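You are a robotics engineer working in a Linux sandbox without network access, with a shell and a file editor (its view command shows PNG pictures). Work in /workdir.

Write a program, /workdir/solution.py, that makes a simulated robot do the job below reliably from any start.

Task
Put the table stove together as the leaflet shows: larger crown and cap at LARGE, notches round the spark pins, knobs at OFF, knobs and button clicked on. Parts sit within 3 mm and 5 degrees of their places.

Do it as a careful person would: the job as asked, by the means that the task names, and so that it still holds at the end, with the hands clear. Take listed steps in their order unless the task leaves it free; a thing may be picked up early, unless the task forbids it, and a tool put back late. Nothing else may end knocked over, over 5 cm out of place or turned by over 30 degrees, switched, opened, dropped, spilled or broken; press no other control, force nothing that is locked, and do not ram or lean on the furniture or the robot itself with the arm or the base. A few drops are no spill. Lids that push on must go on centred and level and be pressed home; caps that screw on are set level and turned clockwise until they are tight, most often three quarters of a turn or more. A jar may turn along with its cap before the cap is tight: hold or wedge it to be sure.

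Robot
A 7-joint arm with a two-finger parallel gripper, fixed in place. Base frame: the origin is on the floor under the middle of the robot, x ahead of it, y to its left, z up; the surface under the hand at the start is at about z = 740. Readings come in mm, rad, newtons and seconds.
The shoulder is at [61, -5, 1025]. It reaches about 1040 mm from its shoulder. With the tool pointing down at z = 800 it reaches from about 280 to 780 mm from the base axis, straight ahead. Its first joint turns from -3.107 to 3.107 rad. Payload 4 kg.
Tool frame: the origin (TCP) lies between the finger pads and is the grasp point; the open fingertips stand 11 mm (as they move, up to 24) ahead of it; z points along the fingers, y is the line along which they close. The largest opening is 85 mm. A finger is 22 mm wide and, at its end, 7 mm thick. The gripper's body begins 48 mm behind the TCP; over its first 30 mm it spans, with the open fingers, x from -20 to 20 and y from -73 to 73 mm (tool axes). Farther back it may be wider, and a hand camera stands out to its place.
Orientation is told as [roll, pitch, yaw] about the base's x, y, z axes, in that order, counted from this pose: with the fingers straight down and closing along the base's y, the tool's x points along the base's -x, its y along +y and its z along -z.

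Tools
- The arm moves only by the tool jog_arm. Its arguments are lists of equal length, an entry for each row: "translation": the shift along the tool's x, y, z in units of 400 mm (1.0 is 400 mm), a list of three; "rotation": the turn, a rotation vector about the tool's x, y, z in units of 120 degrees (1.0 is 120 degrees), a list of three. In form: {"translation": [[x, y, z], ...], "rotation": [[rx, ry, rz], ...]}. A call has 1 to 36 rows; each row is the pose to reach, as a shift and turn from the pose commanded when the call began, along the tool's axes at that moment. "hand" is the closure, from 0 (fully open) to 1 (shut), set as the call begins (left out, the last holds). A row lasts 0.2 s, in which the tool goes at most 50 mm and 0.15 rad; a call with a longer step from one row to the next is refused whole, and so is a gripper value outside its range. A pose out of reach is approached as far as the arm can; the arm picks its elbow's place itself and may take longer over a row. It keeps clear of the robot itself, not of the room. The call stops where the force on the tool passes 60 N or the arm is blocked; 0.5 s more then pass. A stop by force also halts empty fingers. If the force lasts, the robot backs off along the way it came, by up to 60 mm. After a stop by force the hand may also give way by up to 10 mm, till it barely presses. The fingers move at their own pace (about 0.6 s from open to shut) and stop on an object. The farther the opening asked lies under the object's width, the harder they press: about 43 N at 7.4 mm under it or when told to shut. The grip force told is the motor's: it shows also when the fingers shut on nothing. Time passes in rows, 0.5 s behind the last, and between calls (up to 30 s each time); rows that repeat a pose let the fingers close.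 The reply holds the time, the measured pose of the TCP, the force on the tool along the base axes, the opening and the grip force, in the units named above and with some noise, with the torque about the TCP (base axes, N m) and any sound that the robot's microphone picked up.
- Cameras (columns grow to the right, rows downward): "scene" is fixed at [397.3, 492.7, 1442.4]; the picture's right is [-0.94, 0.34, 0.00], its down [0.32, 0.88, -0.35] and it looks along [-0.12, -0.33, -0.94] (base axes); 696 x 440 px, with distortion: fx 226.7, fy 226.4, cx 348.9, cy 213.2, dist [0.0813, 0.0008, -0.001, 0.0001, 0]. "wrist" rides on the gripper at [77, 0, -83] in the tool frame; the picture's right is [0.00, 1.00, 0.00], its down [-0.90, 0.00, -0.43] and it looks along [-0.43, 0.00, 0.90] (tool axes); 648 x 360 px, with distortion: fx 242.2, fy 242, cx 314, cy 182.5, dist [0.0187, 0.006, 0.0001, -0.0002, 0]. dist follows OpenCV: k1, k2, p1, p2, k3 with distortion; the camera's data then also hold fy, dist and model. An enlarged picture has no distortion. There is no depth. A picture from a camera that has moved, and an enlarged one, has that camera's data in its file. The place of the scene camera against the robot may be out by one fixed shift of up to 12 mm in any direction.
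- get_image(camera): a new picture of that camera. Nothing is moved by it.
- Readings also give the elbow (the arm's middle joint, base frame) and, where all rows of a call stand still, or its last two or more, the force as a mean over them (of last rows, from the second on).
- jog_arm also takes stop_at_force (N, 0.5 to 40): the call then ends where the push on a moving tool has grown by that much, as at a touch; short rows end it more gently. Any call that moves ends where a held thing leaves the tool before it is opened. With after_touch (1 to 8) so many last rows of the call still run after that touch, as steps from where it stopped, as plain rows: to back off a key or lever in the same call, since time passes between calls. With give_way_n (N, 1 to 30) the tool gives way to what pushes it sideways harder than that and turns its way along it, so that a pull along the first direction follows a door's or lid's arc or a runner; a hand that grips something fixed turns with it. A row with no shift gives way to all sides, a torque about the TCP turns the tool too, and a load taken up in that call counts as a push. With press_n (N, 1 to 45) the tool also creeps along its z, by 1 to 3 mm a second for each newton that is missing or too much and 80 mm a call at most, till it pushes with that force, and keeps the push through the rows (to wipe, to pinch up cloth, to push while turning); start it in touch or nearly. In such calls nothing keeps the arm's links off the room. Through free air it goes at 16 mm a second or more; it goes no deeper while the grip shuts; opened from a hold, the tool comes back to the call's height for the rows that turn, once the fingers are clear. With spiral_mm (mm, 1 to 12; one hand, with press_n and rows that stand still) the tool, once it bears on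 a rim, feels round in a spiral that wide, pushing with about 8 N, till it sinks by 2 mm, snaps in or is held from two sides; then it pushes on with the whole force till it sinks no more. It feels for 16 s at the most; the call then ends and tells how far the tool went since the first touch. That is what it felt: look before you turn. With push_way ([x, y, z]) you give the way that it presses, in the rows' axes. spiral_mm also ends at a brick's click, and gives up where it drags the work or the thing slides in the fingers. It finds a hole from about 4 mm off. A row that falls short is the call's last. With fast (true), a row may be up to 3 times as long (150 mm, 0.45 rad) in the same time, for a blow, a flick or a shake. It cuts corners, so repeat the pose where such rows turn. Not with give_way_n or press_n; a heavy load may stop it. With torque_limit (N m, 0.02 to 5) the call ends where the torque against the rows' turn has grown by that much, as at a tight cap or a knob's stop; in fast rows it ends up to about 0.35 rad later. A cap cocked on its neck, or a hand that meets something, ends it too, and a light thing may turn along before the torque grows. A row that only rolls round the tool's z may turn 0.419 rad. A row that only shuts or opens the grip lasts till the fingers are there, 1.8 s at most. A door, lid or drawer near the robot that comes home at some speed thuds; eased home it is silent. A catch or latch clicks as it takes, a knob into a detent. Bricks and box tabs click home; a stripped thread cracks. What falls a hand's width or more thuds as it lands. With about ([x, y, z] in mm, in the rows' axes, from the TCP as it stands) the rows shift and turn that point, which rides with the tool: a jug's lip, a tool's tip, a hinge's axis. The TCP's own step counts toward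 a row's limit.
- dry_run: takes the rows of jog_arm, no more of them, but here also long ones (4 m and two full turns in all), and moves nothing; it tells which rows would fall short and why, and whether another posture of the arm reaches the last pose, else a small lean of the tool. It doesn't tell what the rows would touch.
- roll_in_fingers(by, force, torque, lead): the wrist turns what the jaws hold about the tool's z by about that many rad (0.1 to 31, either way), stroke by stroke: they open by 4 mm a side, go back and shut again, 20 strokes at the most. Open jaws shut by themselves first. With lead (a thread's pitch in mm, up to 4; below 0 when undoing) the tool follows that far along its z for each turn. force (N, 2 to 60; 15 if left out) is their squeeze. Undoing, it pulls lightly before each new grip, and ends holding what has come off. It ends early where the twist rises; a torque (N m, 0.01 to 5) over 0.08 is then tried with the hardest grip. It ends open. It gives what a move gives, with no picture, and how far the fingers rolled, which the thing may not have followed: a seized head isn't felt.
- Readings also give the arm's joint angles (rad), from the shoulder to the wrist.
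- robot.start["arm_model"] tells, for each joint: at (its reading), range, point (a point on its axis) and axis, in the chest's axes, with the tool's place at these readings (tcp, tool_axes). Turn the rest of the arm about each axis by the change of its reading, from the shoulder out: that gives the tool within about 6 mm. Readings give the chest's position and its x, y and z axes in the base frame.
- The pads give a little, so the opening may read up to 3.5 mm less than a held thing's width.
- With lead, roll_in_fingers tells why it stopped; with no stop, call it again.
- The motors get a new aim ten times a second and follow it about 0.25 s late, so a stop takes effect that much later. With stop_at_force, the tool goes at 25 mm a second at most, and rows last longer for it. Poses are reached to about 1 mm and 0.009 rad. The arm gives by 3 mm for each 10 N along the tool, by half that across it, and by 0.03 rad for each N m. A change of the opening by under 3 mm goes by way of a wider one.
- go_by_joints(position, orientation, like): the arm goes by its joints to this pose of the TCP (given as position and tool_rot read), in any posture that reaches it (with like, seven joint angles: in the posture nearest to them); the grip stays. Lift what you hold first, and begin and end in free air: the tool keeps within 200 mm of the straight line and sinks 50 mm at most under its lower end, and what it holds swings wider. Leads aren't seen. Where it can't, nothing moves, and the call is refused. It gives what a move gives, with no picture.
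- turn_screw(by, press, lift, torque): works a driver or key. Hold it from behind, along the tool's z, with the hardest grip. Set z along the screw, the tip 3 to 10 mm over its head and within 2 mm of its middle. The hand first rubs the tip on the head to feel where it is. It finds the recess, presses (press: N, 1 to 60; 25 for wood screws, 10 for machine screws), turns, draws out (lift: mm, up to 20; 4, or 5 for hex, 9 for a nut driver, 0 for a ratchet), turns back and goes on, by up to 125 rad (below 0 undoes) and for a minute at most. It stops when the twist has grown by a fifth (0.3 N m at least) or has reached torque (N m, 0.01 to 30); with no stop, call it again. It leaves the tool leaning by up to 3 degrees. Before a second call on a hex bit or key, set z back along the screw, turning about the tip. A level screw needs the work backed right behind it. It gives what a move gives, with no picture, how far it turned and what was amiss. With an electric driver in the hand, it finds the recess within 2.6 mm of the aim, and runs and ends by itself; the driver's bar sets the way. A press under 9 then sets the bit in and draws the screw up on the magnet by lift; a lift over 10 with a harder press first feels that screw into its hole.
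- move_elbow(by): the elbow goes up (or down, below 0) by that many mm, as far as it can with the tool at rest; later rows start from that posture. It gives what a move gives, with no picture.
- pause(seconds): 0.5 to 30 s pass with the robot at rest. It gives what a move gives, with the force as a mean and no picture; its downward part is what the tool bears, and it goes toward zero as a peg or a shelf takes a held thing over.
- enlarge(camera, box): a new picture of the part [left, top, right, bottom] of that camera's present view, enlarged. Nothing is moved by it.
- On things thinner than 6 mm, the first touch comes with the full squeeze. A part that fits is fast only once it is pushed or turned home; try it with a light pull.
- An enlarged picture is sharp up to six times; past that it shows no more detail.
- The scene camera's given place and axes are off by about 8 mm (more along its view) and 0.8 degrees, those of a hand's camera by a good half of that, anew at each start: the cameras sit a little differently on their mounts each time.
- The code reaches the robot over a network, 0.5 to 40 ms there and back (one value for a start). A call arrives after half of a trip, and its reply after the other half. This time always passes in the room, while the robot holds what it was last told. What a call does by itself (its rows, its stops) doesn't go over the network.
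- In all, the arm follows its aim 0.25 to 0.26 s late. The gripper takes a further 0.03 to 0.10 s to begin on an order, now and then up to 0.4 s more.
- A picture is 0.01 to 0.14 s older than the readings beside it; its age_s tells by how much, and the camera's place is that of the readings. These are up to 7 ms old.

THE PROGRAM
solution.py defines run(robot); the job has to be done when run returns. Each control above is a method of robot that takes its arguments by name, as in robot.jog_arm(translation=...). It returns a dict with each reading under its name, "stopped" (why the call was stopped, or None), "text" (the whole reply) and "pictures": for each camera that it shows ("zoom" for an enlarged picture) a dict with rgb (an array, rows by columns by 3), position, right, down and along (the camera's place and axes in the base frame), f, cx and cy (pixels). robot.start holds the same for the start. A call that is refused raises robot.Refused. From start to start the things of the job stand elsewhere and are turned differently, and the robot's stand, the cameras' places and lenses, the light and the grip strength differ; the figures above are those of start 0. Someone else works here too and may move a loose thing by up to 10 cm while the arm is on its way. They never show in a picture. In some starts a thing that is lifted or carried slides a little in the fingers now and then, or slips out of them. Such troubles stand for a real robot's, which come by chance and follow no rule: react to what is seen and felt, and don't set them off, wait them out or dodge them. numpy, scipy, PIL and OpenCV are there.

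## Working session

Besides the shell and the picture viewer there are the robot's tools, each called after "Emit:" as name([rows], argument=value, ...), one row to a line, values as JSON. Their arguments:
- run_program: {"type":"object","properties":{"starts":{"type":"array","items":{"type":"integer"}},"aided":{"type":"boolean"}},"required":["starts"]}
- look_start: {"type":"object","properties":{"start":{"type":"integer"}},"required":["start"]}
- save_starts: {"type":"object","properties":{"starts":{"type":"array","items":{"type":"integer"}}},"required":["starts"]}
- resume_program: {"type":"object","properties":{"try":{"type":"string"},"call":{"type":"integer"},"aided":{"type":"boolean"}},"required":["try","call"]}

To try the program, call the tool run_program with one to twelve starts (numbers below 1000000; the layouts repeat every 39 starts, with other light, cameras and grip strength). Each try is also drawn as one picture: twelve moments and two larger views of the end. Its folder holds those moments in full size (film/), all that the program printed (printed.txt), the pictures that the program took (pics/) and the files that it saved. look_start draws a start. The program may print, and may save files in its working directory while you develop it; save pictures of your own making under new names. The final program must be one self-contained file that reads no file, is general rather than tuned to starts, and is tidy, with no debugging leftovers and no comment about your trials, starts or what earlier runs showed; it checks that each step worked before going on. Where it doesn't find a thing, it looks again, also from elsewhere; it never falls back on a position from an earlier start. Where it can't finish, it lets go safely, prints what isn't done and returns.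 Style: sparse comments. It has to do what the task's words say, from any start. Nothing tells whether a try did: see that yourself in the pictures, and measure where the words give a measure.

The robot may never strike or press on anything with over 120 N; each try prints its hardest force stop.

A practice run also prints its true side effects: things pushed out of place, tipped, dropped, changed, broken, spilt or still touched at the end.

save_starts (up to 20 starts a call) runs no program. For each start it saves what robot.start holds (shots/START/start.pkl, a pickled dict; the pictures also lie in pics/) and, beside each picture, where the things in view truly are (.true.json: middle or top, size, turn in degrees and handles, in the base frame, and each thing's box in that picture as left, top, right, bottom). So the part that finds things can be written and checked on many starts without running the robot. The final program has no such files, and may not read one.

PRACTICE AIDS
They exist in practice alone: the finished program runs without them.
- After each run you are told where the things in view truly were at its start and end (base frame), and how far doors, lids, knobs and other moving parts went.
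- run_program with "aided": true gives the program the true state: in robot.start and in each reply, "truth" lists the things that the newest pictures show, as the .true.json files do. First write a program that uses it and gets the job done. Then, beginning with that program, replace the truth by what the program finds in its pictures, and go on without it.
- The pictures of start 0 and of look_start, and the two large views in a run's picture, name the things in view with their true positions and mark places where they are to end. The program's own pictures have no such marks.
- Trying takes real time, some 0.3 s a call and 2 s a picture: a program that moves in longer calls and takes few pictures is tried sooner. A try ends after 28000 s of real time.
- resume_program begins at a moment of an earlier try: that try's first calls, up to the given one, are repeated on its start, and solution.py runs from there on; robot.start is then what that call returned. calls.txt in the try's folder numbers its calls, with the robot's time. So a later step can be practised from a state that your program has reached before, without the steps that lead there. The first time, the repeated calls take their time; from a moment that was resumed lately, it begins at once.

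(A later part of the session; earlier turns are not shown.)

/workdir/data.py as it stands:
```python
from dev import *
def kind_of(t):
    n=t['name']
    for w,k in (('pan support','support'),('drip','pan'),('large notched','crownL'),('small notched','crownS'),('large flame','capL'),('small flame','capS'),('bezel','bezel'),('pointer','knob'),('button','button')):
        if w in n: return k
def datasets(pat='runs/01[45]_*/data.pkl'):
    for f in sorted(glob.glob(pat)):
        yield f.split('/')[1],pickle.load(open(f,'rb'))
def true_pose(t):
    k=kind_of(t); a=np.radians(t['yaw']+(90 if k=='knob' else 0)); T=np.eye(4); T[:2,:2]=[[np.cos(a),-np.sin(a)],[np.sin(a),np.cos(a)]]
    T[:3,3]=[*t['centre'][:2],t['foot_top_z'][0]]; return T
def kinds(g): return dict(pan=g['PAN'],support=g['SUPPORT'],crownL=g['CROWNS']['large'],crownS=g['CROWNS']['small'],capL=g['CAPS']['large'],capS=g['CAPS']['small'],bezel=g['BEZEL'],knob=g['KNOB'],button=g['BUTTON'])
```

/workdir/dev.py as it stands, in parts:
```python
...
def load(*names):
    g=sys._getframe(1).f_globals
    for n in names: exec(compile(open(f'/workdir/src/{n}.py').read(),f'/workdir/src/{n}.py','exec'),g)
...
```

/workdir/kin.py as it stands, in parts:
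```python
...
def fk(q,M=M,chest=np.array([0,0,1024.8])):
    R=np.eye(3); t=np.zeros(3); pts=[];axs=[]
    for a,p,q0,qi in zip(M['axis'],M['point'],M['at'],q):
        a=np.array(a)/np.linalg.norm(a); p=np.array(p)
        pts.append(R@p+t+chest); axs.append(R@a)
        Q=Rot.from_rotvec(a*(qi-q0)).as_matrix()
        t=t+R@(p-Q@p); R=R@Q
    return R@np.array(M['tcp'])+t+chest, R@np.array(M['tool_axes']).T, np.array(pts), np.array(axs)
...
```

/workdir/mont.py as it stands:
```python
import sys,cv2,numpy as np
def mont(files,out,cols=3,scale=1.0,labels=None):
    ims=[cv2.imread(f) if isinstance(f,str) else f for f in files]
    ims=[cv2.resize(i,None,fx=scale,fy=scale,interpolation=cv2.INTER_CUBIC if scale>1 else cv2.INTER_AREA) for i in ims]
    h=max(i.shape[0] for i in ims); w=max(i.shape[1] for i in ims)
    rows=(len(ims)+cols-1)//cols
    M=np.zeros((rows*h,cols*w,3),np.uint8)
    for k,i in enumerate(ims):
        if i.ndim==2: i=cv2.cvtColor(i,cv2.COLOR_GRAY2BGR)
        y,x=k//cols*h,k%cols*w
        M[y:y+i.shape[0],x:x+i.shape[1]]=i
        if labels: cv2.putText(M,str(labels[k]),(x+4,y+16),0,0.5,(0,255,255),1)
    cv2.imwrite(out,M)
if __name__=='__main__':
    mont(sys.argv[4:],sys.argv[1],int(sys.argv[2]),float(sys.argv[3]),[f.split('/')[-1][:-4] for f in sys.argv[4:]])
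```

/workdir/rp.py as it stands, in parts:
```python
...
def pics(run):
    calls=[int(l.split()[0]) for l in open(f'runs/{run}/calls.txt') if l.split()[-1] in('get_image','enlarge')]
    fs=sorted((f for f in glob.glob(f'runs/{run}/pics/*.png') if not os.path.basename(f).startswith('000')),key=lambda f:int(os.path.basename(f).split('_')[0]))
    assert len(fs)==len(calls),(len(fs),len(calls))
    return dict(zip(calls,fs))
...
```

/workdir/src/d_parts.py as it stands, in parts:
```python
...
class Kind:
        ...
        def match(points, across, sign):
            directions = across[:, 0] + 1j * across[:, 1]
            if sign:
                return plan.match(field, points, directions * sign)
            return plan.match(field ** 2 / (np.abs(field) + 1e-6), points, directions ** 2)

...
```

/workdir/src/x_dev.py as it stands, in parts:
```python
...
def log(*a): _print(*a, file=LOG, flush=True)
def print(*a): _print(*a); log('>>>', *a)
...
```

Emit:
run_program(starts=[124,125], aided=true)

```text
start 124: the program ran to its end; ended at 2204 s after 1143 calls; force stops 1, the hardest at 60 N; side effects: none; picture: runs/030_start124/film.png
truly, at the start (base frame, mm): table stove middle [475.0, 35.0, 780.0], turned -89.0 degrees; drip pan middle [364.0, 464.0, 751.0], turned -45.0 degrees; large notched crown middle [608.0, 337.0, 754.0], turned 135.0 degrees; large flame cap middle [493.0, 327.0, 750.0], turned -90.0 degrees; square pan support middle [541.0, 477.0, 767.0], turned -90.0 degrees; knob bezel middle [405.0, 320.0, 753.0], turned -90.0 degrees; drip pan middle [361.0, -424.0, 751.0], turned 108.0 degrees; small notched crown middle [585.0, -267.0, 754.0], turned -145.0 degrees; small flame cap middle [493.0, -267.0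, 750.0], turned -90.0 degrees; square pan support middle [541.0, -417.0, 767.0], turned -90.0 degrees; knob bezel middle [405.0, -260.0, 753.0], turned -90.0 degrees; pointer knob middle [288.0, 150.0, 752.0], turned 75.0 degrees; pointer knob middle [284.0, -113.0, 752.0], turned -151.0 degrees; spark button middle [304.0, -311.0, 751.0], turned 41.0 degrees; small burner tray middle [465.0, -365.0, 745.0], turned -90.0 degrees
truly, at the end (base frame, mm): table stove middle [475.0, 35.0, 780.0], turned -89.0 degrees; drip pan middle [494.0, 145.0, 802.0], turned -36.0 degrees; large notched crown middle [494.0, 145.0, 813.0], turned -179.0 degrees; large flame cap middle [494.0, 145.0, 825.0], turned -89.0 degrees; square pan support middle [495.0, 145.0, 818.0], turned -89.0 degrees; knob bezel middle [368.0, 144.0, 797.0], turned -159.0 degrees; drip pan middle [497.0, -74.0, 802.0], turned 160.0 degrees; small notched crown middle [487.0, -316.0, 754.0], turned -97.0 degrees; small flame cap middle [494.0, -266.0, 750.0], turned -90.0 degrees; square pan support middle [497.0, -75.0, 818.0], turned -90.0 degrees; knob bezel middle [370.0, -77.0, 797.0], turned -40.0 degrees; pointer knob middle [369.0, -76.0, 813.0], turned -89.0 degrees; pointer knob middle [367.0, 144.0, 813.0], turned -89.0 degrees; spark button middle [516.0, -112.0, 805.0], turned -16.0 degrees; stove leaflet middle [754.0, 43.0, 873.0], turned -92.0 degrees
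Trying again: the arm was stopped on its way: stopped in row 10: the arm was blocked; the commanded pose is now the measured one.
Trying again: the arm was stopped on its way: stopped in row 10: the arm was blocked; the commanded pose is now the measured one.
Trying again: the arm was stopped on its way: stopped in row 11: the arm was blocked; the commanded pose is now the measured one.
Trying again: the arm was stopped on its way: stopped in row 11: the arm was blocked; the commanded pose is now the measured one.
Trying again: the arm was stopped on its way: stopped in row 12: the held thing left the tool; the commanded pose is now the measured one.
Trying again: the spark button cannot be gripped where it lies.
Trying again: the spark button cannot be gripped where it lies.
Trying again: the spark button cannot be gripped where it lies.
Trying again: the spark button cannot be gripped where it lies.
The stove is put together.

start 125: the program ran to its end; ended at 1660 s after 883 calls; force stops 1, the hardest at 60 N; side effects: none; picture: runs/030_start125/film.png
truly, at the start (base frame, mm): table stove middle [385.0, 30.0, 780.0], turned -91.0 degrees; drip pan middle [330.0, 514.0, 751.0], turned -96.0 degrees; large notched crown middle [688.0, 311.0, 750.0], turned 35.0 degrees; large flame cap middle [443.0, 327.0, 750.0], turned -90.0 degrees; square pan support middle [491.0, 477.0, 767.0], turned -90.0 degrees; knob bezel middle [355.0, 320.0, 753.0], turned -90.0 degrees; drip pan middle [300.0, -436.0, 751.0], turned -91.0 degrees; small notched crown middle [621.0, -248.0, 750.0], turned 122.0 degrees; small flame cap middle [436.0, -266.0, 750.0], turned -91.0 degrees; square pan support middle [481.0, -417.0, 767.0], turned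 -91.0 degrees; knob bezel middle [348.0, -257.0, 753.0], turned -91.0 degrees; pointer knob middle [281.0, 365.0, 756.0], turned -163.0 degrees; pointer knob middle [280.0, -256.0, 756.0], turned -61.0 degrees; spark button middle [346.0, -344.0, 751.0], turned 37.0 degrees; stove leaflet middle [679.0, 31.0, 873.0], turned -89.0 degrees; small burner tray middle [406.0, -363.0, 745.0], turned -91.0 degrees
truly, at the end (base frame, mm): table stove middle [385.0, 30.0, 780.0], turned -91.0 degrees; drip pan middle [407.0, 140.0, 802.0], turned -157.0 degrees; large notched crown middle [407.0, 139.0, 813.0], turned 179.0 degrees; large flame cap middle [407.0, 139.0, 825.0], turned -165.0 degrees; square pan support middle [408.0, 140.0, 818.0], turned 179.0 degrees; knob bezel middle [280.0, 142.0, 797.0], turned -150.0 degrees; drip pan middle [404.0, -81.0, 802.0], turned -40.0 degrees; small notched crown middle [403.0, -80.0, 813.0], turned 179.0 degrees; small flame cap middle [403.0, -80.0, 825.0], turned -117.0 degrees; square pan support middle [403.0, -81.0, 818.0], turned -91.0 degrees; knob bezel middle [276.0, -78.0, 797.0], turned -103.0 degrees; pointer knob middle [276.0, -78.0, 813.0], turned -90.0 degrees; pointer knob middle [280.0, 142.0, 813.0], turned -91.0 degrees; spark button middle [278.0, 32.0, 805.0], turned 136.0 degrees; stove leaflet middle [679.0, 31.0, 873.0], turned -89.0 degrees
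Trying again: the pan support slipped out of the fingers.
Trying again: the arm was stopped on its way: stopped in row 7: the arm was blocked (forearm on something outside); the commanded pose is now the measured one.
Trying again: the arm was stopped on its way: stopped in row 7: the arm was blocked (forearm on something outside); the commanded pose is now the measured one.
Trying again: the arm was stopped on its way: stopped in row 7: the arm was blocked (forearm on something outside); the commanded pose is now the measured one.
Trying again: the arm was stopped on its way: stopped in row 8: the arm was blocked; the commanded pose is now the measured one.
Trying again: the arm was stopped on its way: stopped in row 7: the held thing left the tool; the commanded pose is now the measured one.
The stove is put together.
```

```bash
cd /workdir; for s in 124 125; do grep -n '>>>' runs/030_start$s/log.txt | cut -c1-170; echo; done
```

```text
61:>>> filled drip pan 60
97:>>> filled drip pan 81
133:>>> search large crown misses
134:>>> TOPPLE large crown gap (-245, -55) to [-233.  -59.  -17.] tilt 81 call 110
150:>>> search large crown misses
161:>>> search large crown misses
170:>>> search large crown misses
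179:>>> search large crown misses
189:>>> search large crown stray
211:>>> put down leaning 18 call 189
243:>>> filled large crown 211
273:>>> untwist 231
289:>>> search small crown misses
290:>>> TOPPLE small crown tray (333, 14) to [348.   7. -28.] tilt 144 call 251
318:>>> search small crown misses
332:>>> search small crown misses
341:>>> search small crown misses
350:>>> search small crown misses
366:>>> search small crown misses
375:>>> search small crown misses
396:>>> search small crown misses
423:>>> search small crown misses
438:>>> search small crown misses
448:>>> search small crown misses
456:>>> search small crown misses
461:>>> search small crown misses
471:>>> search small crown misses
480:>>> search small crown misses
487:>>> search small crown misses
501:>>> search small crown misses
510:>>> search small crown misses
518:>>> search small crown misses
527:>>> search small crown misses
535:>>> search small crown misses
538:>>> search small crown misses
548:>>> search small crown misses
569:>>> search small crown misses
579:>>> search small crown misses
580:>>> GIVEN UP no small crown was found
609:>>> search large cap level
610:>>> TOPPLE large cap gap (253, 43) to [262.  32. -36.] tilt 171 call 631
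638:>>> put down leaning 59 call 653
669:>>> filled large cap 675
698:>>> filled pan support 692
728:>>> filled pan support 710
757:>>> filled knob bezel 727
791:>>> filled knob bezel 746
809:>>> topple failed the arm was stopped on its way: stopped in row 5: the force on the tool passed its limit at 60 N (the readings are from after the stop); the command
821:>>> put down leaning 0 call 765
822:>>> aside
862:>>> filled knob 789
901:>>> search knob misses
902:>>> TOPPLE knob gap (-240, -22) to [-237.  -15.  -28.] tilt 73 call 821
923:>>> search knob misses
939:>>> search knob misses
956:>>> search knob misses
960:>>> search knob misses
972:>>> search knob stray
995:>>> put down leaning 17 call 923
1028:>>> filled knob 947
1057:>>> search spark button level
1058:>>> TOPPLE spark button tray (-277, -64) to [-265.  -39.  -44.] tilt 180 call 967
1087:>>> put down leaning 99 call 990
1106:>>> Trying again: the arm was stopped on its way: stopped in row 10: the arm was blocked; the commanded pose is now the measured one.
1119:>>> put down leaning 90 call 1015
1120:>>> aside
1139:>>> Trying again: the arm was stopped on its way: stopped in row 10: the arm was blocked; the commanded pose is now the measured one.
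1152:>>> put down leaning 89 call 1040
1153:>>> aside
1172:>>> Trying again: the arm was stopped on its way: stopped in row 11: the arm was blocked; the commanded pose is now the measured one.
1185:>>> put down leaning 89 call 1065
1186:>>> aside
1205:>>> Trying again: the arm was stopped on its way: stopped in row 11: the arm was blocked; the commanded pose is now the measured one.
1208:>>> Trying again: the arm was stopped on its way: stopped in row 12: the held thing left the tool; the commanded pose is now the measured one.
1217:>>> search spark button stray
1223:>>> Trying again: the spark button cannot be gripped where it lies.
1226:>>> search spark button level
1232:>>> Trying again: the spark button cannot be gripped where it lies.
1235:>>> search spark button level
1241:>>> Trying again: the spark button cannot be gripped where it lies.
1244:>>> search spark button level
1250:>>> Trying again: the spark button cannot be gripped where it lies.
1251:>>> GIVEN UP the spark button could not be seated
1265:>>> The stove is put together.

55:>>> filled drip pan 57
85:>>> filled drip pan 75
104:>>> topple failed the arm was stopped on its way: stopped in row 14: the force on the tool passed its limit at 60 N (the readings are from after the stop); the comman
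117:>>> put down leaning 0 call 96
118:>>> aside
148:>>> filled large crown 114
179:>>> search small crown level
180:>>> TOPPLE small crown tray (299, 32) to [257.  16. -41.] tilt 0 call 136
210:>>> filled small crown 154
239:>>> search large cap level
240:>>> TOPPLE large cap gap (247, 81) to [276.  94. -38.] tilt 165 call 174
268:>>> put down leaning 59 call 196
299:>>> filled large cap 218
328:>>> search small cap level
329:>>> TOPPLE small cap tray (-495, -82) to [-511. -102.  -45.] tilt 180 call 238
356:>>> put down leaning 75 call 259
388:>>> filled small cap 282
405:>>> Trying again: the pan support slipped out of the fingers.
409:>>> search pan support level
439:>>> filled pan support 315
469:>>> filled pan support 333
498:>>> filled knob bezel 350
527:>>> filled knob bezel 367
562:>>> search knob stray
563:>>> TOPPLE knob tray (-299, 23) to [-317.   19.  -39.] tilt 137 call 395
583:>>> Trying again: the arm was stopped on its way: stopped in row 7: the arm was blocked (forearm on something outside); the commanded pose is now the measured one.
596:>>> put down leaning 137 call 421
597:>>> aside
617:>>> Trying again: the arm was stopped on its way: stopped in row 7: the arm was blocked (forearm on something outside); the commanded pose is now the measured one.
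630:>>> put down leaning 137 call 447
631:>>> aside
651:>>> Trying again: the arm was stopped on its way: stopped in row 7: the arm was blocked (forearm on something outside); the commanded pose is now the measured one.
664:>>> put down leaning 137 call 473
665:>>> aside
685:>>> Trying again: the arm was stopped on its way: stopped in row 8: the arm was blocked; the commanded pose is now the measured one.
698:>>> put down leaning 137 call 499
699:>>> aside
718:>>> Trying again: the arm was stopped on its way: stopped in row 7: the held thing left the tool; the commanded pose is now the measured one.
751:>>> search knob misses
786:>>> filled knob 580
812:>>> search knob misses
831:>>> search knob misses
857:>>> search knob misses
860:>>> search knob misses
887:>>> search knob misses
907:>>> search knob stray
932:>>> search knob level
933:>>> TOPPLE knob tray (331, -5) to [336. -12. -39.] tilt 0 call 755
970:>>> filled knob 778
998:>>> search spark button level
999:>>> TOPPLE spark button tray (337, 49) to [286.  66. -44.] tilt 180 call 797
1027:>>> put down leaning 99 call 819
1055:>>> put down leaning 25 call 841
1095:>>> filled spark button 868
1114:>>> The stove is put together.
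```

```bash
cd /workdir; sed -n '804,812p;1102,1108p' runs/030_start124/log.txt | cut -c1-230; echo; sed -n '99,106p;578,586p' runs/030_start125/log.txt | cut -c1-230; echo; grep -h "jog.*stop_at_force': 6" runs/030_start12[45]/log.txt | awk '{print}' | cut -c1-170 | grep -n "" | awk -F'[][]' '{split($4,q," "); if (q[6]>1.5 || q[6]<0.2 || q[5]>1 || q[5]<-1) print}'
```

```text
755 pick<topple knob score 0.62 sight 0.71 swell -0.3 [-0.7  0.3 -1.1  0.1 -3.7  2.4] [288.8 148.7 738.6] lean 3.6 TRUE d=[ 0.3 -1.9 -1.9] yaw 5 tilt 0
755 pick<topple knob score 0.84 sight 0.69 swell -0.3 [-0.   0.  -0.  -0.   0.   0.1] [288.8 149.2 739.7] lean 0.1 TRUE d=[-0.2 -0.8 -0.8] yaw 2 tilt 0
  756 jog {'translation': 2} [284.3 155.5 797. ] [ 0.65  0.88 -0.8   2.23  1.11  1.25 -0.15] [ 0.6  0.8 -0.1] 32.5 33.5 
  757 jog {'translation': 18} [ 439.6 -246.1  885.9] [-1.52  1.12 -1.2   1.51  0.36  1.21  1.55] [ 0.   0.5 -1. ] 32.5 33.9 
  758 jog {'translation': 8} [ 478.3 -347.1  887. ] [-1.46  1.41 -1.22  0.94  0.22  1.57  1.74] [ 0.3 -0.3 -0.2] 32.5 33.5 stopped in row 5: the force on the tool passed its limit at 
>>> topple failed the arm was stopped on its way: stopped in row 5: the force on the tool passed its limit at 60 N (the readings are from after the stop); the commanded pose is now the measured one
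  759 jog {'translation': 2} [ 476.5 -349.9  917. ] [-1.46  1.36 -1.23  0.92  0.2   1.6   1.71] [0.  0.7 0.1] 32.5 34.2 
  760 jog {'translation': 28} [ 393.2 -312.1  805.5] [-0.88  1.13 -0.33  1.01  0.24  1.69 -0.15] [0.  0.  0.6] 32.5 33.7 
761 check_load<g knob score 0.70 sight 0.71 swell -0.3 [ 0.1 -0.1  0.1  0.   0.  -1. ] [ 387.5 -307.2  778.3] lean 0.2 TRUE d=[-0.5 -0.2 -0.2] yaw 1 tilt 0
1004 pick<make_way spark button score 0.98 sight 0.57 swell -0.4 [ 0.1 -0.  -0.1  0.1  0.  -0. ] [490.9 445.6 752.3] lean 89.6 TRUE d=[ 0.3  0.4 -0.6] yaw 0 tilt 90
  1005 jog {'translation': 3} [504.2 429.9 803.7] [ 0.53  0.97 -0.26  1.17 -0.01  0.99 -1.54] [ 0.3 -0.3 -0.6] 17.4 34.0 
  1006 jog {'translation': 18} [ 513.7 -110.8  889.8] [-1.09  0.56 -0.86  2.08  0.33  0.3   0.4 ] [ 0.  -0.4 -0.5] 17.4 34.1 
  1007 jog {'translation': 13} [ 517.9 -411.   886.6] [-1.32  1.44 -1.31  0.61  0.41  1.67  1.71] [-0.2  0.2 -0.8] 17.4 34.2 stopped in row 10: the arm was blocked; the commanded pose i
>>> Trying again: the arm was stopped on its way: stopped in row 10: the arm was blocked; the commanded pose is now the measured one.
  1008 jog {'translation': 2} [ 517.3 -410.8  917.4] [-1.31  1.4  -1.31  0.59  0.38  1.71  1.69] [-0.4 -1.  -0.3] 17.4 34.2 
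  1009 jog {'translation': 17} [506.1 166.5 898. ] [ 0.13  0.51 -0.38  1.74  0.33  0.83 -0.88] [-0.5  0.6 -0.2] 17.4 33.6 

85 pick<topple large crown score 0.92 sight 0.83 swell 0.2 [-0.1 -0.  -0.  -0.   0.   0. ] [689.4 311.3 739.8] lean 1.0 TRUE d=[ 0.3  0.2 -0.2] yaw -0 tilt 1
85 pick<topple large crown score 0.92 sight 0.83 swell 0.2 [-0. -0. -0. -0.  0.  0.] [689.4 311.4 739.8] lean 1.0 TRUE d=[ 0.3  0.2 -0.2] yaw -0 tilt 1
  86 jog {'translation': 3} [684.7 313.7 799.9] [ 0.56  1.22 -0.5   0.88  1.17  1.35  1.16] [ 0.7  0.7 -0.6] 57.8 45.1 
  87 jog {'translation': 18} [406.4  55.2 887.5] [-0.62  0.54 -0.99  2.02  0.48  0.88  1.32] [-0.2 -0.7  0.4] 57.8 44.6 
  88 jog {'translation': 14} [ 405.3 -325.9  880.2] [-1.51  1.38 -1.02  1.    0.05  1.7   2.01] [ 0.2  0.9 -0.5] 57.8 44.8 stopped in row 14: the force on the tool passed its limit at
>>> topple failed the arm was stopped on its way: stopped in row 14: the force on the tool passed its limit at 60 N (the readings are from after the stop); the commanded pose is now the measured one
  89 jog {'translation': 2} [ 405.8 -320.6  893.9] [-1.51  1.36 -1.03  1.    0.03  1.72  1.98] [ 0.1  0.7 -1.1] 57.8 44.6 stopped in row 2: the arm was blocked; the commanded pose is
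  90 jog {'translation': 22} [ 301.8 -331.7  884.4] [-0.99  0.74 -0.12  1.42  0.09  1.44  0.05] [-0.5 -0.3 -0.1] 57.8 44.0 
410 pick<make_way knob score 0.88 sight 0.62 swell -1.0 [ 0.1 -0.  -0.  -0.1 -0.1 -0.1] [415.3 338.4 764.7] lean 136.8 TRUE d=[ 0.7 -0.3 -0.4] yaw 1 tilt 136
410 pick<make_way knob score 0.88 sight 0.62 swell -1.0 [ 0.1 -0.  -0.  -0.1 -0.  -0.1] [415.2 338.5 764.7] lean 136.9 TRUE d=[ 0.7 -0.3 -0.4] yaw 1 tilt 136
  411 jog {'translation': 3} [403.7 355.2 804.8] [ 0.86  1.12 -0.63  1.33  1.07  1.62  0.37] [-0.8 -0.4 -0.3] 32.8 44.9 
  412 jog {'translation': 20} [ 329.2 -231.   886.8] [-1.85  0.98 -1.24  1.86  0.35  1.04  1.6 ] [-1.1  0.1 -0.2] 32.8 44.7 
  413 jog {'translation': 10} [ 306.5 -372.2  892. ] [-1.94  1.33 -1.23  1.31  0.23  1.45  1.81] [-0.2 -0.2  0.2] 32.8 45.7 stopped in row 7: the arm was blocked (forearm on something 
>>> Trying again: the arm was stopped on its way: stopped in row 7: the arm was blocked (forearm on something outside); the commanded pose is now the measured one.
  414 jog {'translation': 2} [ 307.2 -371.6  921.8] [-1.94  1.28 -1.25  1.31  0.19  1.48  1.79] [-0.5 -0.8 -0.7] 32.8 44.8 
  415 jog {'translation': 18} [378.7 157.4 900.6] [ 0.02  0.54 -0.96  1.99  0.79  1.12  0.55] [ 0.3 -0.3  0.8] 32.8 44.8 
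  416 jog {'translation': 10} [401.4 355.5 808.6] [ 0.86  1.11 -0.64  1.33  1.07  1.64  0.36] [-0.2  0.5 -0.7] 32.8 45.0 

3:  97 jog {'translation': 11, 'stop_at_force': 6} [412.8 297.5 779.6] [ 1.5   1.66  1.38  0.95 -0.47  1.8  -1.92] [-0.8  0.1 -0.9] 57.8 34.3 
7:  626 jog {'translation': 11, 'stop_at_force': 6} [ 519.5 -235.9  796. ] [-1.21  1.56 -1.04  0.87  0.11  1.62  2.02] [-1.2  0.8  0.1] 60.0 33.9 stopped in row 11: the for
8:  651 jog {'translation': 11, 'stop_at_force': 6} [347.7 523.2 772.6] [ 1.5   1.55  0.18  0.44  0.74  1.84 -2.2 ] [ 0.3  0.1 -0.6] 59.6 33.4 stopped in row 11: the force 
14:  763 jog {'translation': 11, 'stop_at_force': 6} [ 394.3 -312.1  770.8] [-0.87  1.18 -0.31  1.01  0.24  1.64 -0.15] [0.5 0.3 0.6] 32.5 33.4 
16:  805 jog {'translation': 11, 'stop_at_force': 6} [446.3 296.2 797.2] [ 1.08  1.39  0.16  0.78  0.53  1.9  -2.44] [ 0.8 -0.5 -0.8] 31.8 33.3 
17:  921 jog {'translation': 11, 'stop_at_force': 6} [ 394.8 -309.2  778. ] [-0.78  1.12 -0.17  1.08  0.18  1.57 -0.08] [1.4 0.5 1.5] 33.0 33.6 
19:  962 jog {'translation': 11, 'stop_at_force': 6} [402.5 327.7 800.1] [ 1.3   1.31  0.29  1.    0.48  1.72 -2.47] [ 0.5 -0.4  0.3] 18.2 33.4 
20:  988 jog {'translation': 11, 'stop_at_force': 6} [483.8 450.6 769.9] [ 1.31  1.63  0.68  0.34  0.32  1.8  -2.04] [ 0.   0.4 -0.2] 17.5 33.6 
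28:  130 jog {'translation': 11, 'stop_at_force': 6} [ 409.2 -284.3  806.4] [-1.49  1.67 -1.4   1.    0.47  1.76  1.89] [ 0.3 -0.5  0.4] 49.5 44.7 
30:  169 jog {'translation': 11, 'stop_at_force': 6} [ 458.8 -237.2  793.6] [-1.4   1.71 -1.43  1.04  0.49  1.66  1.82] [-0.4  0.4 -1.7] 59.8 44.5 
31:  194 jog {'translation': 11, 'stop_at_force': 6} [306.6 466.4 770. ] [ 1.45  1.33 -0.26  1.13  1.11  1.69 -2.63] [-0.1 -0.2  2.8] 59.2 44.6 
33:  233 jog {'translation': 11, 'stop_at_force': 6} [296.  534.1 790.7] [ 1.5   1.42 -0.26  0.77  1.15  1.81 -2.4 ] [ 0.5  0.  -1.6] 51.6 44.5 
34:  257 jog {'translation': 11, 'stop_at_force': 6} [307.2 495.1 771.4] [ 1.49  1.36 -0.19  0.99  1.07  1.69 -2.53] [ 0.1 -1.1  2.1] 51.6 44.9 
40:  381 jog {'translation': 11, 'stop_at_force': 6} [407.  348.7 779.5] [ 1.2   1.4   0.08  0.81  0.63  1.85 -2.48] [-0.3  0.1 -0.2] 32.5 44.5 
41:  419 jog {'translation': 11, 'stop_at_force': 6} [405.6 355.4 775.4] [ 0.87  1.17 -0.61  1.32  1.09  1.59  0.34] [-0.2  0.1  0.8] 32.8 44.4 stopped in row 11: the force 
42:  445 jog {'translation': 11, 'stop_at_force': 6} [405.5 355.7 774.1] [ 0.87  1.18 -0.62  1.31  1.09  1.6   0.33] [ 0.5 -1.3  2.5] 32.8 44.8 
43:  471 jog {'translation': 11, 'stop_at_force': 6} [405.9 356.4 776.1] [ 0.86  1.18 -0.62  1.29  1.08  1.61  0.34] [ 0.5 -0.9  0.2] 32.5 44.9 stopped in row 11: the force 
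44:  497 jog {'translation': 11, 'stop_at_force': 6} [406.  356.3 773.7] [ 0.86  1.19 -0.62  1.28  1.07  1.62  0.34] [-0.5 -0.1 -0.1] 32.8 44.9 stopped in row 11: the force 
48:  792 jog {'translation': 11, 'stop_at_force': 6} [ 420.2 -326.6  781.8] [-1.15  1.36  0.02  0.93 -0.72  1.81  2.58] [ 1.2 -0.2 -0.1] 17.8 45.5 
49:  817 jog {'translation': 11, 'stop_at_force': 6} [435.6 455.5 770.5] [ 1.53  1.71  1.45  0.53 -0.43  1.76 -1.87] [-0.3 -0.6  3.2] 17.6 44.6 
50:  839 jog {'translation': 11, 'stop_at_force': 6} [455.5 434.2 774.9] [ 0.44  1.51 -0.46  0.4  -0.24  1.83  2.17] [-0.9 -0.9  0. ] 17.7 44.8 stopped in row 11: the force 
```

```bash
cd /workdir; cat kin.py | head -50; ls shots/12/pics; python3 - <<'E'
import cv2
from mont import mont
ims=[cv2.imread(f'shots/{s}/pics/000_scene.png') for s in (12,37,22,36)]
mont(ims,'v/m1.png',2,1.0,labels=[12,37,22,36])
E
```

```text
import pickle, numpy as np
from scipy.spatial.transform import Rotation as Rot
from base import *
d=pickle.load(open('shots/0/start.pkl','rb'))
M=d['arm_model']
def fk(q,M=M,chest=np.array([0,0,1024.8])):
    R=np.eye(3); t=np.zeros(3); pts=[];axs=[]
    for a,p,q0,qi in zip(M['axis'],M['point'],M['at'],q):
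        a=np.array(a)/np.linalg.norm(a); p=np.array(p)
        pts.append(R@p+t+chest); axs.append(R@a)
        Q=Rot.from_rotvec(a*(qi-q0)).as_matrix()
        t=t+R@(p-Q@p); R=R@Q
    return R@np.array(M['tcp'])+t+chest, R@np.array(M['tool_axes']).T, np.array(pts), np.array(axs)
if __name__=='__main__':
    np.set_printoptions(precision=3,suppress=True)
    for x in fk(np.zeros(7)): print(x)
    for s in range(0,39,2):
        e=pickle.load(open(f'shots/{s}/start.pkl','rb'))
        p,R,_,_=fk(e['joint angles']); print(s,e['joint angles'],p-e['position'],Rot.from_matrix(R@R0.T).as_rotvec())
000_scene.json
000_scene.png
000_scene.true.json
000_wrist.json
000_wrist.png
000_wrist.true.json
```

View /workdir/v/m1.png

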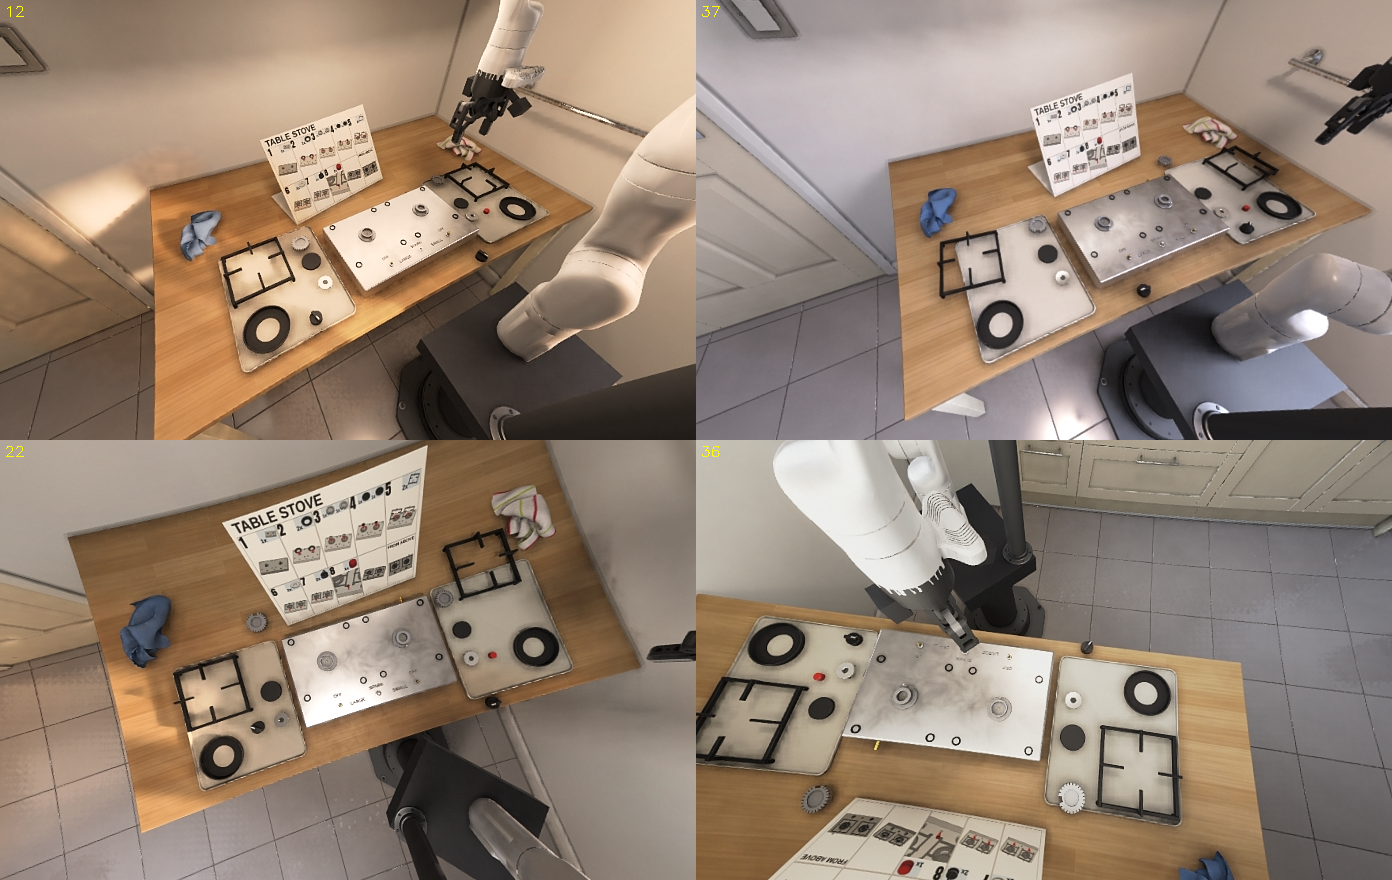

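```bash
cd /workdir; cat > t51.py <<'E'
from kin import *
import re,glob,sys
np.set_printoptions(precision=0,suppress=True,linewidth=200)
def rows(run):
    for l in open(f'runs/{run}/log.txt'):
        m=re.match(r'\s+(\d+) jog .*?\} \[(.*?)\] \[(.*?)\] \[',l)
        if m: yield int(m[1]),np.array(m[2].split(),float),np.array(m[3].split(),float),l
for run,y0 in (('030_start124',32),('030_start125',33)):
    for c,p,q,l in rows(run):
        if 'blocked' in l or '60 N' in l or ('force on the tool' in l and 'stop_at_force' not in l):
            tcp,R,pts,_=fk(q); print(run,c,'tcp',p,'elbow',pts[3],'wrist',pts[5],'X wrist',round(y0-pts[5][1]),l[-70:-1])
E
python3 t51.py; python3 - <<'E'
import sys; sys.path.insert(0,'/workdir')
from rp import *
# table corners and the rail from the scene pictures
def ray(s,u):
    p=json.load(open(f'shots/{s}/pics/000_scene.json'))
    K_=np.array([[p['f'],0,p['cx']],[0,p.get('fy',p['f']),p['cy']],[0,0,1]])
    x=cv2.undistortPoints(np.array([[u]],float),K_,np.array(p['dist'],float))[0,0]
    return np.array(p['position']),np.array(p['right'])*x[0]+np.array(p['down'])*x[1]+np.array(p['along'])
def at(s,u,k,v):
    o,d=ray(s,u); return o+d*(v-o[k])/d[k]
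for s,us in ((12,[(152,186),(437,115),(594,206)]),(37,[(193,161),(486,92),(675,210),(209,418)])):
    print(s,[at(s,u,2,740).round() for u in us])
for y in (-650,-700,-750): print(y,[at(37,u,1,y).round() for u in ((594,62),(660,84))],[at(12,u,1,y+50).round() for u in ((530,93),(645,134))])
E
```

```text
030_start124 758 tcp [ 478. -347.  887.] elbow [  96. -413. 1098.] wrist [ 357. -581. 1048.] X wrist 613 2.5 33.5 stopped in row 5: the force on the tool passed its limit at 
030_start124 1007 tcp [ 518. -411.  887.] elbow [ 154. -406. 1086.] wrist [ 388. -615. 1080.] X wrist 647 7.4 34.2 stopped in row 10: the arm was blocked; the commanded pose i
030_start124 1032 tcp [ 516. -411.  890.] elbow [ 149. -409. 1069.] wrist [ 387. -614. 1084.] X wrist 646 7.4 33.9 stopped in row 10: the arm was blocked; the commanded pose i
030_start124 1057 tcp [ 516. -410.  886.] elbow [ 148. -410. 1057.] wrist [ 390. -609. 1086.] X wrist 641 7.6 34.0 stopped in row 11: the arm was blocked; the commanded pose i
030_start124 1082 tcp [ 516. -417.  890.] elbow [ 156. -409. 1052.] wrist [ 385. -622. 1086.] X wrist 654 6.9 32.6 stopped in row 11: the arm was blocked; the commanded pose i
030_start125 88 tcp [ 405. -326.  880.] elbow [  77. -412. 1110.] wrist [ 317. -590. 1012.] X wrist 623 7.8 44.8 stopped in row 14: the force on the tool passed its limit at
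030_start125 89 tcp [ 406. -321.  894.] elbow [  76. -410. 1118.] wrist [ 318. -589. 1026.] X wrist 622 7.8 44.6 stopped in row 2: the arm was blocked; the commanded pose is
030_start125 413 tcp [ 306. -372.  892.] elbow [ -96. -376. 1131.] wrist [ 136. -575. 1058.] X wrist 608 2.8 45.7 stopped in row 7: the arm was blocked (forearm on something 
030_start125 439 tcp [ 307. -372.  893.] elbow [ -92. -378. 1131.] wrist [ 143. -574. 1061.] X wrist 607 2.8 45.0 stopped in row 7: the arm was blocked (forearm on something 
030_start125 465 tcp [ 312. -372.  894.] elbow [ -81. -382. 1131.] wrist [ 157. -576. 1062.] X wrist 609 2.5 44.3 stopped in row 7: the arm was blocked (forearm on something 
030_start125 491 tcp [ 308. -371.  896.] elbow [ -93. -379. 1127.] wrist [ 143. -576. 1062.] X wrist 609 2.8 44.5 stopped in row 8: the arm was blocked; the commanded pose is
12 [array([1177.,  783.,  740.]), array([1113., -663.,  740.]), array([ 267., -637.,  740.])]
37 [array([1056.,  738.,  740.]), array([1024., -681.,  740.]), array([ 181., -670.,  740.]), array([195., 749., 740.])]
-650 [array([ 646., -650., 1013.]), array([ 454., -650., 1018.])] [array([ 647., -600., 1024.]), array([ 297., -600., 1019.])]
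-700 [array([ 671., -700.,  994.]), array([ 471., -700., 1000.])] [array([ 674., -650., 1005.]), array([ 307., -650.,  999.])]
-750 [array([ 697., -750.,  975.]), array([ 488., -750.,  981.])] [array([ 700., -700.,  985.]), array([ 318., -700.,  980.])]
```

```bash
cd /workdir; sed -n '276,318p' runs/030_start124/log.txt | grep -v "^  " | cut -c1-200; python3 - <<'E'
from rp import *
P=pics('030_start124')
cs=[c for c in sorted(P) if 238<=c<=252]; print([(c,P[c][-12:]) for c in cs])
cs=[c for c in sorted(P) if 100<=c<=110]; print([(c,P[c][-12:]) for c in cs])
cs=[c for c in sorted(P) if 806<=c<=822]; print([(c,P[c][-12:]) for c in cs])
E
```

```text
235 stray1 small crown score 0.70 sight 1.00 swell 0.0 [-0.   0.1 -0.   0.3  0.2 -0.3] [ 493.3 -268.7  772.5] lean 179.4 TRUE d=[ 6.3 44.4 -4.5] yaw -18 tilt 144
236 stray1 small crown score 0.42 sight 1.00 swell 0.0 [-0.2  0.   0.2 -0.3  0.4 -0.4] [ 409.8 -249.2  763.4] lean 67.4 TRUE d=[-72.2  56.    0.2] yaw 112 tilt 144
237 stray1 small crown score 0.28 sight 1.00 swell 0.0 [-0.1 -0.2  0.  -0.7 -0.1 -0.1] [ 315.8 -125.5  782.8] lean 103.6 TRUE d=[-178.7  181.3   13.4] yaw 36 tilt 144
244 stray3 small crown score 0.44 sight 1.00 swell 0.0 [ 0.  -0.   0.  -0.  -0.  -0.8] [ 492.8 -268.   764.7] lean 178.8 TRUE d=[  6.   44.9 -12.3] yaw -15 tilt 144
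251 stray3 small crown score 0.38 sight 1.00 swell 0.0 [ 0.1 -0.   0.1 -0.2 -0.3  0.6] [500.2 -75.8 812.1] lean 173.3 TRUE d=[   5.  -220.6  -10.8] yaw 53 tilt 0
>>> search small crown misses
>>> TOPPLE small crown tray (333, 14) to [348.   7. -28.] tilt 144 call 251
254 stray1 small crown score 0.67 sight 1.00 swell 0.0 [-0.   0.   0.1  0.2  0.   0.1] [501.3 -75.  842. ] lean 175.2 TRUE d=[   6.5 -219.7   19.1] yaw -4 tilt 0
255 stray1 small crown score 0.58 sight 1.00 swell 0.0 [-0.  -0.   0.1  0.  -0.  -0.3] [ 492.5 -278.8  743.3] lean 60.1 TRUE d=[  6.7  42.7 -18.8] yaw 100 tilt 144
256 stray1 small crown score 0.77 sight 1.00 swell -0.5 [-0.  -0.   0.  -0.   0.  -0.3] [498.2 113.2 841.7] lean 0.0 TRUE d=[  4.2 -31.8  38.7] yaw -0 tilt 0
257 stray1 small crown score 0.47 sight 1.00 swell 0.0 [ 0.  -0.1 -0.1 -0.  -0.   0.2] [494.7 142.4 818.5] lean 75.7 TRUE d=[  1.9 -12.2   8. ] yaw -174 tilt 0
258 stray1 small crown score 0.37 sight 1.00 swell 0.0 [-0.2  0.  -0.1 -0.3  1.4 -0.1] [ 418.7 -261.6  756.9] lean 66.5 TRUE d=[-70.3  60.4  -6.1] yaw 108 tilt 144
265 stray3 small crown score 0.19 sight 1.00 swell 0.0 [-0.1  0.   0.  -0.  -0.3  0.2] [504.5 130.1 859.8] lean 70.3 TRUE d=[ 17.2 -21.6  50.2] yaw 25 tilt 0
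272 stray3 small crown score 0.36 sight 1.00 swell 0.0 [-0.  -0.1  0.1 -0.3  0.1  0. ] [500.1 -75.5 812.6] lean 173.2 TRUE d=[   4.9 -220.3  -10.4] yaw -4 tilt 0
279 stray3 small crown score 0.46 sight 1.00 swell 0.0 [-0.1 -0.1  0.  -0.1  0.3 -0.5] [ 492.2 -267.5  764.6] lean 176.5 TRUE d=[  5.6  45.1 -12.4] yaw 95 tilt 144
287 stray3 small crown score 0.34 sight 1.00 swell 0.0 [ 0.1  0.   0.   0.  -0.3 -0. ] [501.5 145.1 837.4] lean 166.1 TRUE d=[ 5.1  0.1 14.7] yaw -54 tilt 0
>>> search small crown misses
[(239, '276_zoom.png'), (241, '278_zoom.png'), (244, '282_zoom.png'), (246, '284_zoom.png'), (248, '286_zoom.png'), (251, '289_zoom.png')]
[(101, '23_wrist.png'), (102, '124_zoom.png'), (103, '125_zoom.png'), (105, '127_zoom.png'), (107, '130_zoom.png'), (110, '133_zoom.png')]
[(809, '69_wrist.png'), (810, '870_zoom.png'), (811, '871_zoom.png'), (812, '872_zoom.png'), (813, '873_zoom.png'), (814, '874_zoom.png'), (816, '876_zoom.png'), (818, '878_zoom.png'), (821, '881_zoom.png')]
```

```bash
cd /workdir; python3 - <<'E'
from rp import *
P=pics('030_start124')
cs=[234,235,101,102,809,810]
mont([P[c] for c in cs],'v/m1.png',2,1.0,labels=cs)
E
sed -n '880,902p' runs/030_start124/log.txt | grep -v "^  " | cut -c1-200;  sed -n '118,134p' runs/030_start124/log.txt | grep -v "^  " | cut -c1-200
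```

```text
803 check_load<g knob score 0.82 sight 0.71 swell -0.1 [ 0.2 -0.   0.  -0.1  0.  -0.2] [453.  267.  830.2] lean 103.2 TRUE d=[ 1.  -1.  -0.7] yaw -115 tilt 103
803 check_load<g knob score 0.72 sight 0.72 swell -0.1 [-3.  -0.2 -1.8 -0.1 -1.3 -2.6] [453.3 264.6 827.6] lean 104.4 TRUE d=[ 1.2 -3.5 -3.5] yaw -115 tilt 103
803 check_load<g knob score 0.81 sight 0.71 swell -0.1 [ 0.3 -0.   0.  -0.1  0.  -0.2] [453.  267.  830.2] lean 103.2 TRUE d=[ 1.  -1.  -0.6] yaw -115 tilt 103
slide knob [ 0.  0.  0. -0.  0. -0.] 31.8
down knob [-0.8 -1.4  0.3 -0.2 -0.2 -0.1] False [ 0.8 -0.5 -0.8]
810 stray1 knob score 0.38 sight 1.00 swell -0.1 [ 0.2  0.  -0.1  0.1 -0.3  0.1] [459.6 259.7 815.8] lean 86.5 TRUE d=[ 2.1  0.2 49.6] yaw -168 tilt 73
811 stray1 knob score 0.32 sight 1.00 swell -0.2 [-0.2  0.3 -0.   0.7  0.9 -1.2] [604.2 216.4 749.7] lean 69.7 TRUE d=[137.3 -61.9 -12.9] yaw -163 tilt 73
812 stray1 knob score 0.33 sight 1.00 swell -0.0 [-0.   0.   0.   0.4 -0.2  0.5] [459.7 264.8 807.3] lean 152.8 TRUE d=[ 1.6 -1.6 29.1] yaw 93 tilt 73
813 stray1 knob score 0.63 sight 1.00 swell -0.1 [ 0.1  0.2  0.  -0.   0.  -0. ] [556.9 249.5 771.6] lean 95.0 TRUE d=[ 99.8 -10.1   3.5] yaw 88 tilt 73
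814 stray1 knob score 0.34 sight 1.00 swell 0.0 [-0.1  0.2 -0.   0.1  0.1  0.7] [577.  220.7 804.8] lean 109.9 TRUE d=[108.2 -51.8  33.6] yaw -70 tilt 73
821 stray3 knob score 0.24 sight 1.00 swell 0.1 [-0. -0. -0.  0. -0.  0.] [565.1 256.6 772.8] lean 87.7 TRUE d=[107.9  -2.9   6.3] yaw 89 tilt 73
>>> search knob misses
>>> TOPPLE knob gap (-240, -22) to [-237.  -15.  -28.] tilt 73 call 821
95 check_load<g large crown score 0.92 sight 0.79 swell 0.0 [-0.2 -0.  -0.  -0.  -0.  -0. ] [419.3 264.1 818.4] lean 94.4 TRUE d=[ 0.6 -0.1  0.7] yaw 0 tilt 94
slide large crown [ 0. -0.  0. -0.  0. -0.] 57.8
down large crown [-2.9 -1.6 -0.2 -0.1  0.1 -0. ] False [-0.8  0.1 -0.9]
102 stray1 large crown score 0.65 sight 0.83 swell 0.0 [-0.2 -0.1  0.1 -0.5  0.9  0.1] [487.3 323.1 769.3] lean 155.2 TRUE d=[ 77.8  58.4 -17.7] yaw 39 tilt 81
103 stray1 large crown score 0.36 sight 1.00 swell 0.0 [0.  0.  0.1 0.1 0.  0.3] [483.5 156.3 834.9] lean 137.7 TRUE d=[  76.  -114.5   49.5] yaw -29 tilt 81
110 stray3 large crown score 0.48 sight 1.00 swell 0.0 [ 0.1  0.  -0.  -0.1 -0.3 -0. ] [493.6 326.6 764.4] lean 179.0 TRUE d=[ 80.8  59.7 -23.6] yaw 35 tilt 81
>>> search large crown misses
>>> TOPPLE large crown gap (-245, -55) to [-233.  -59.  -17.] tilt 81 call 110
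```

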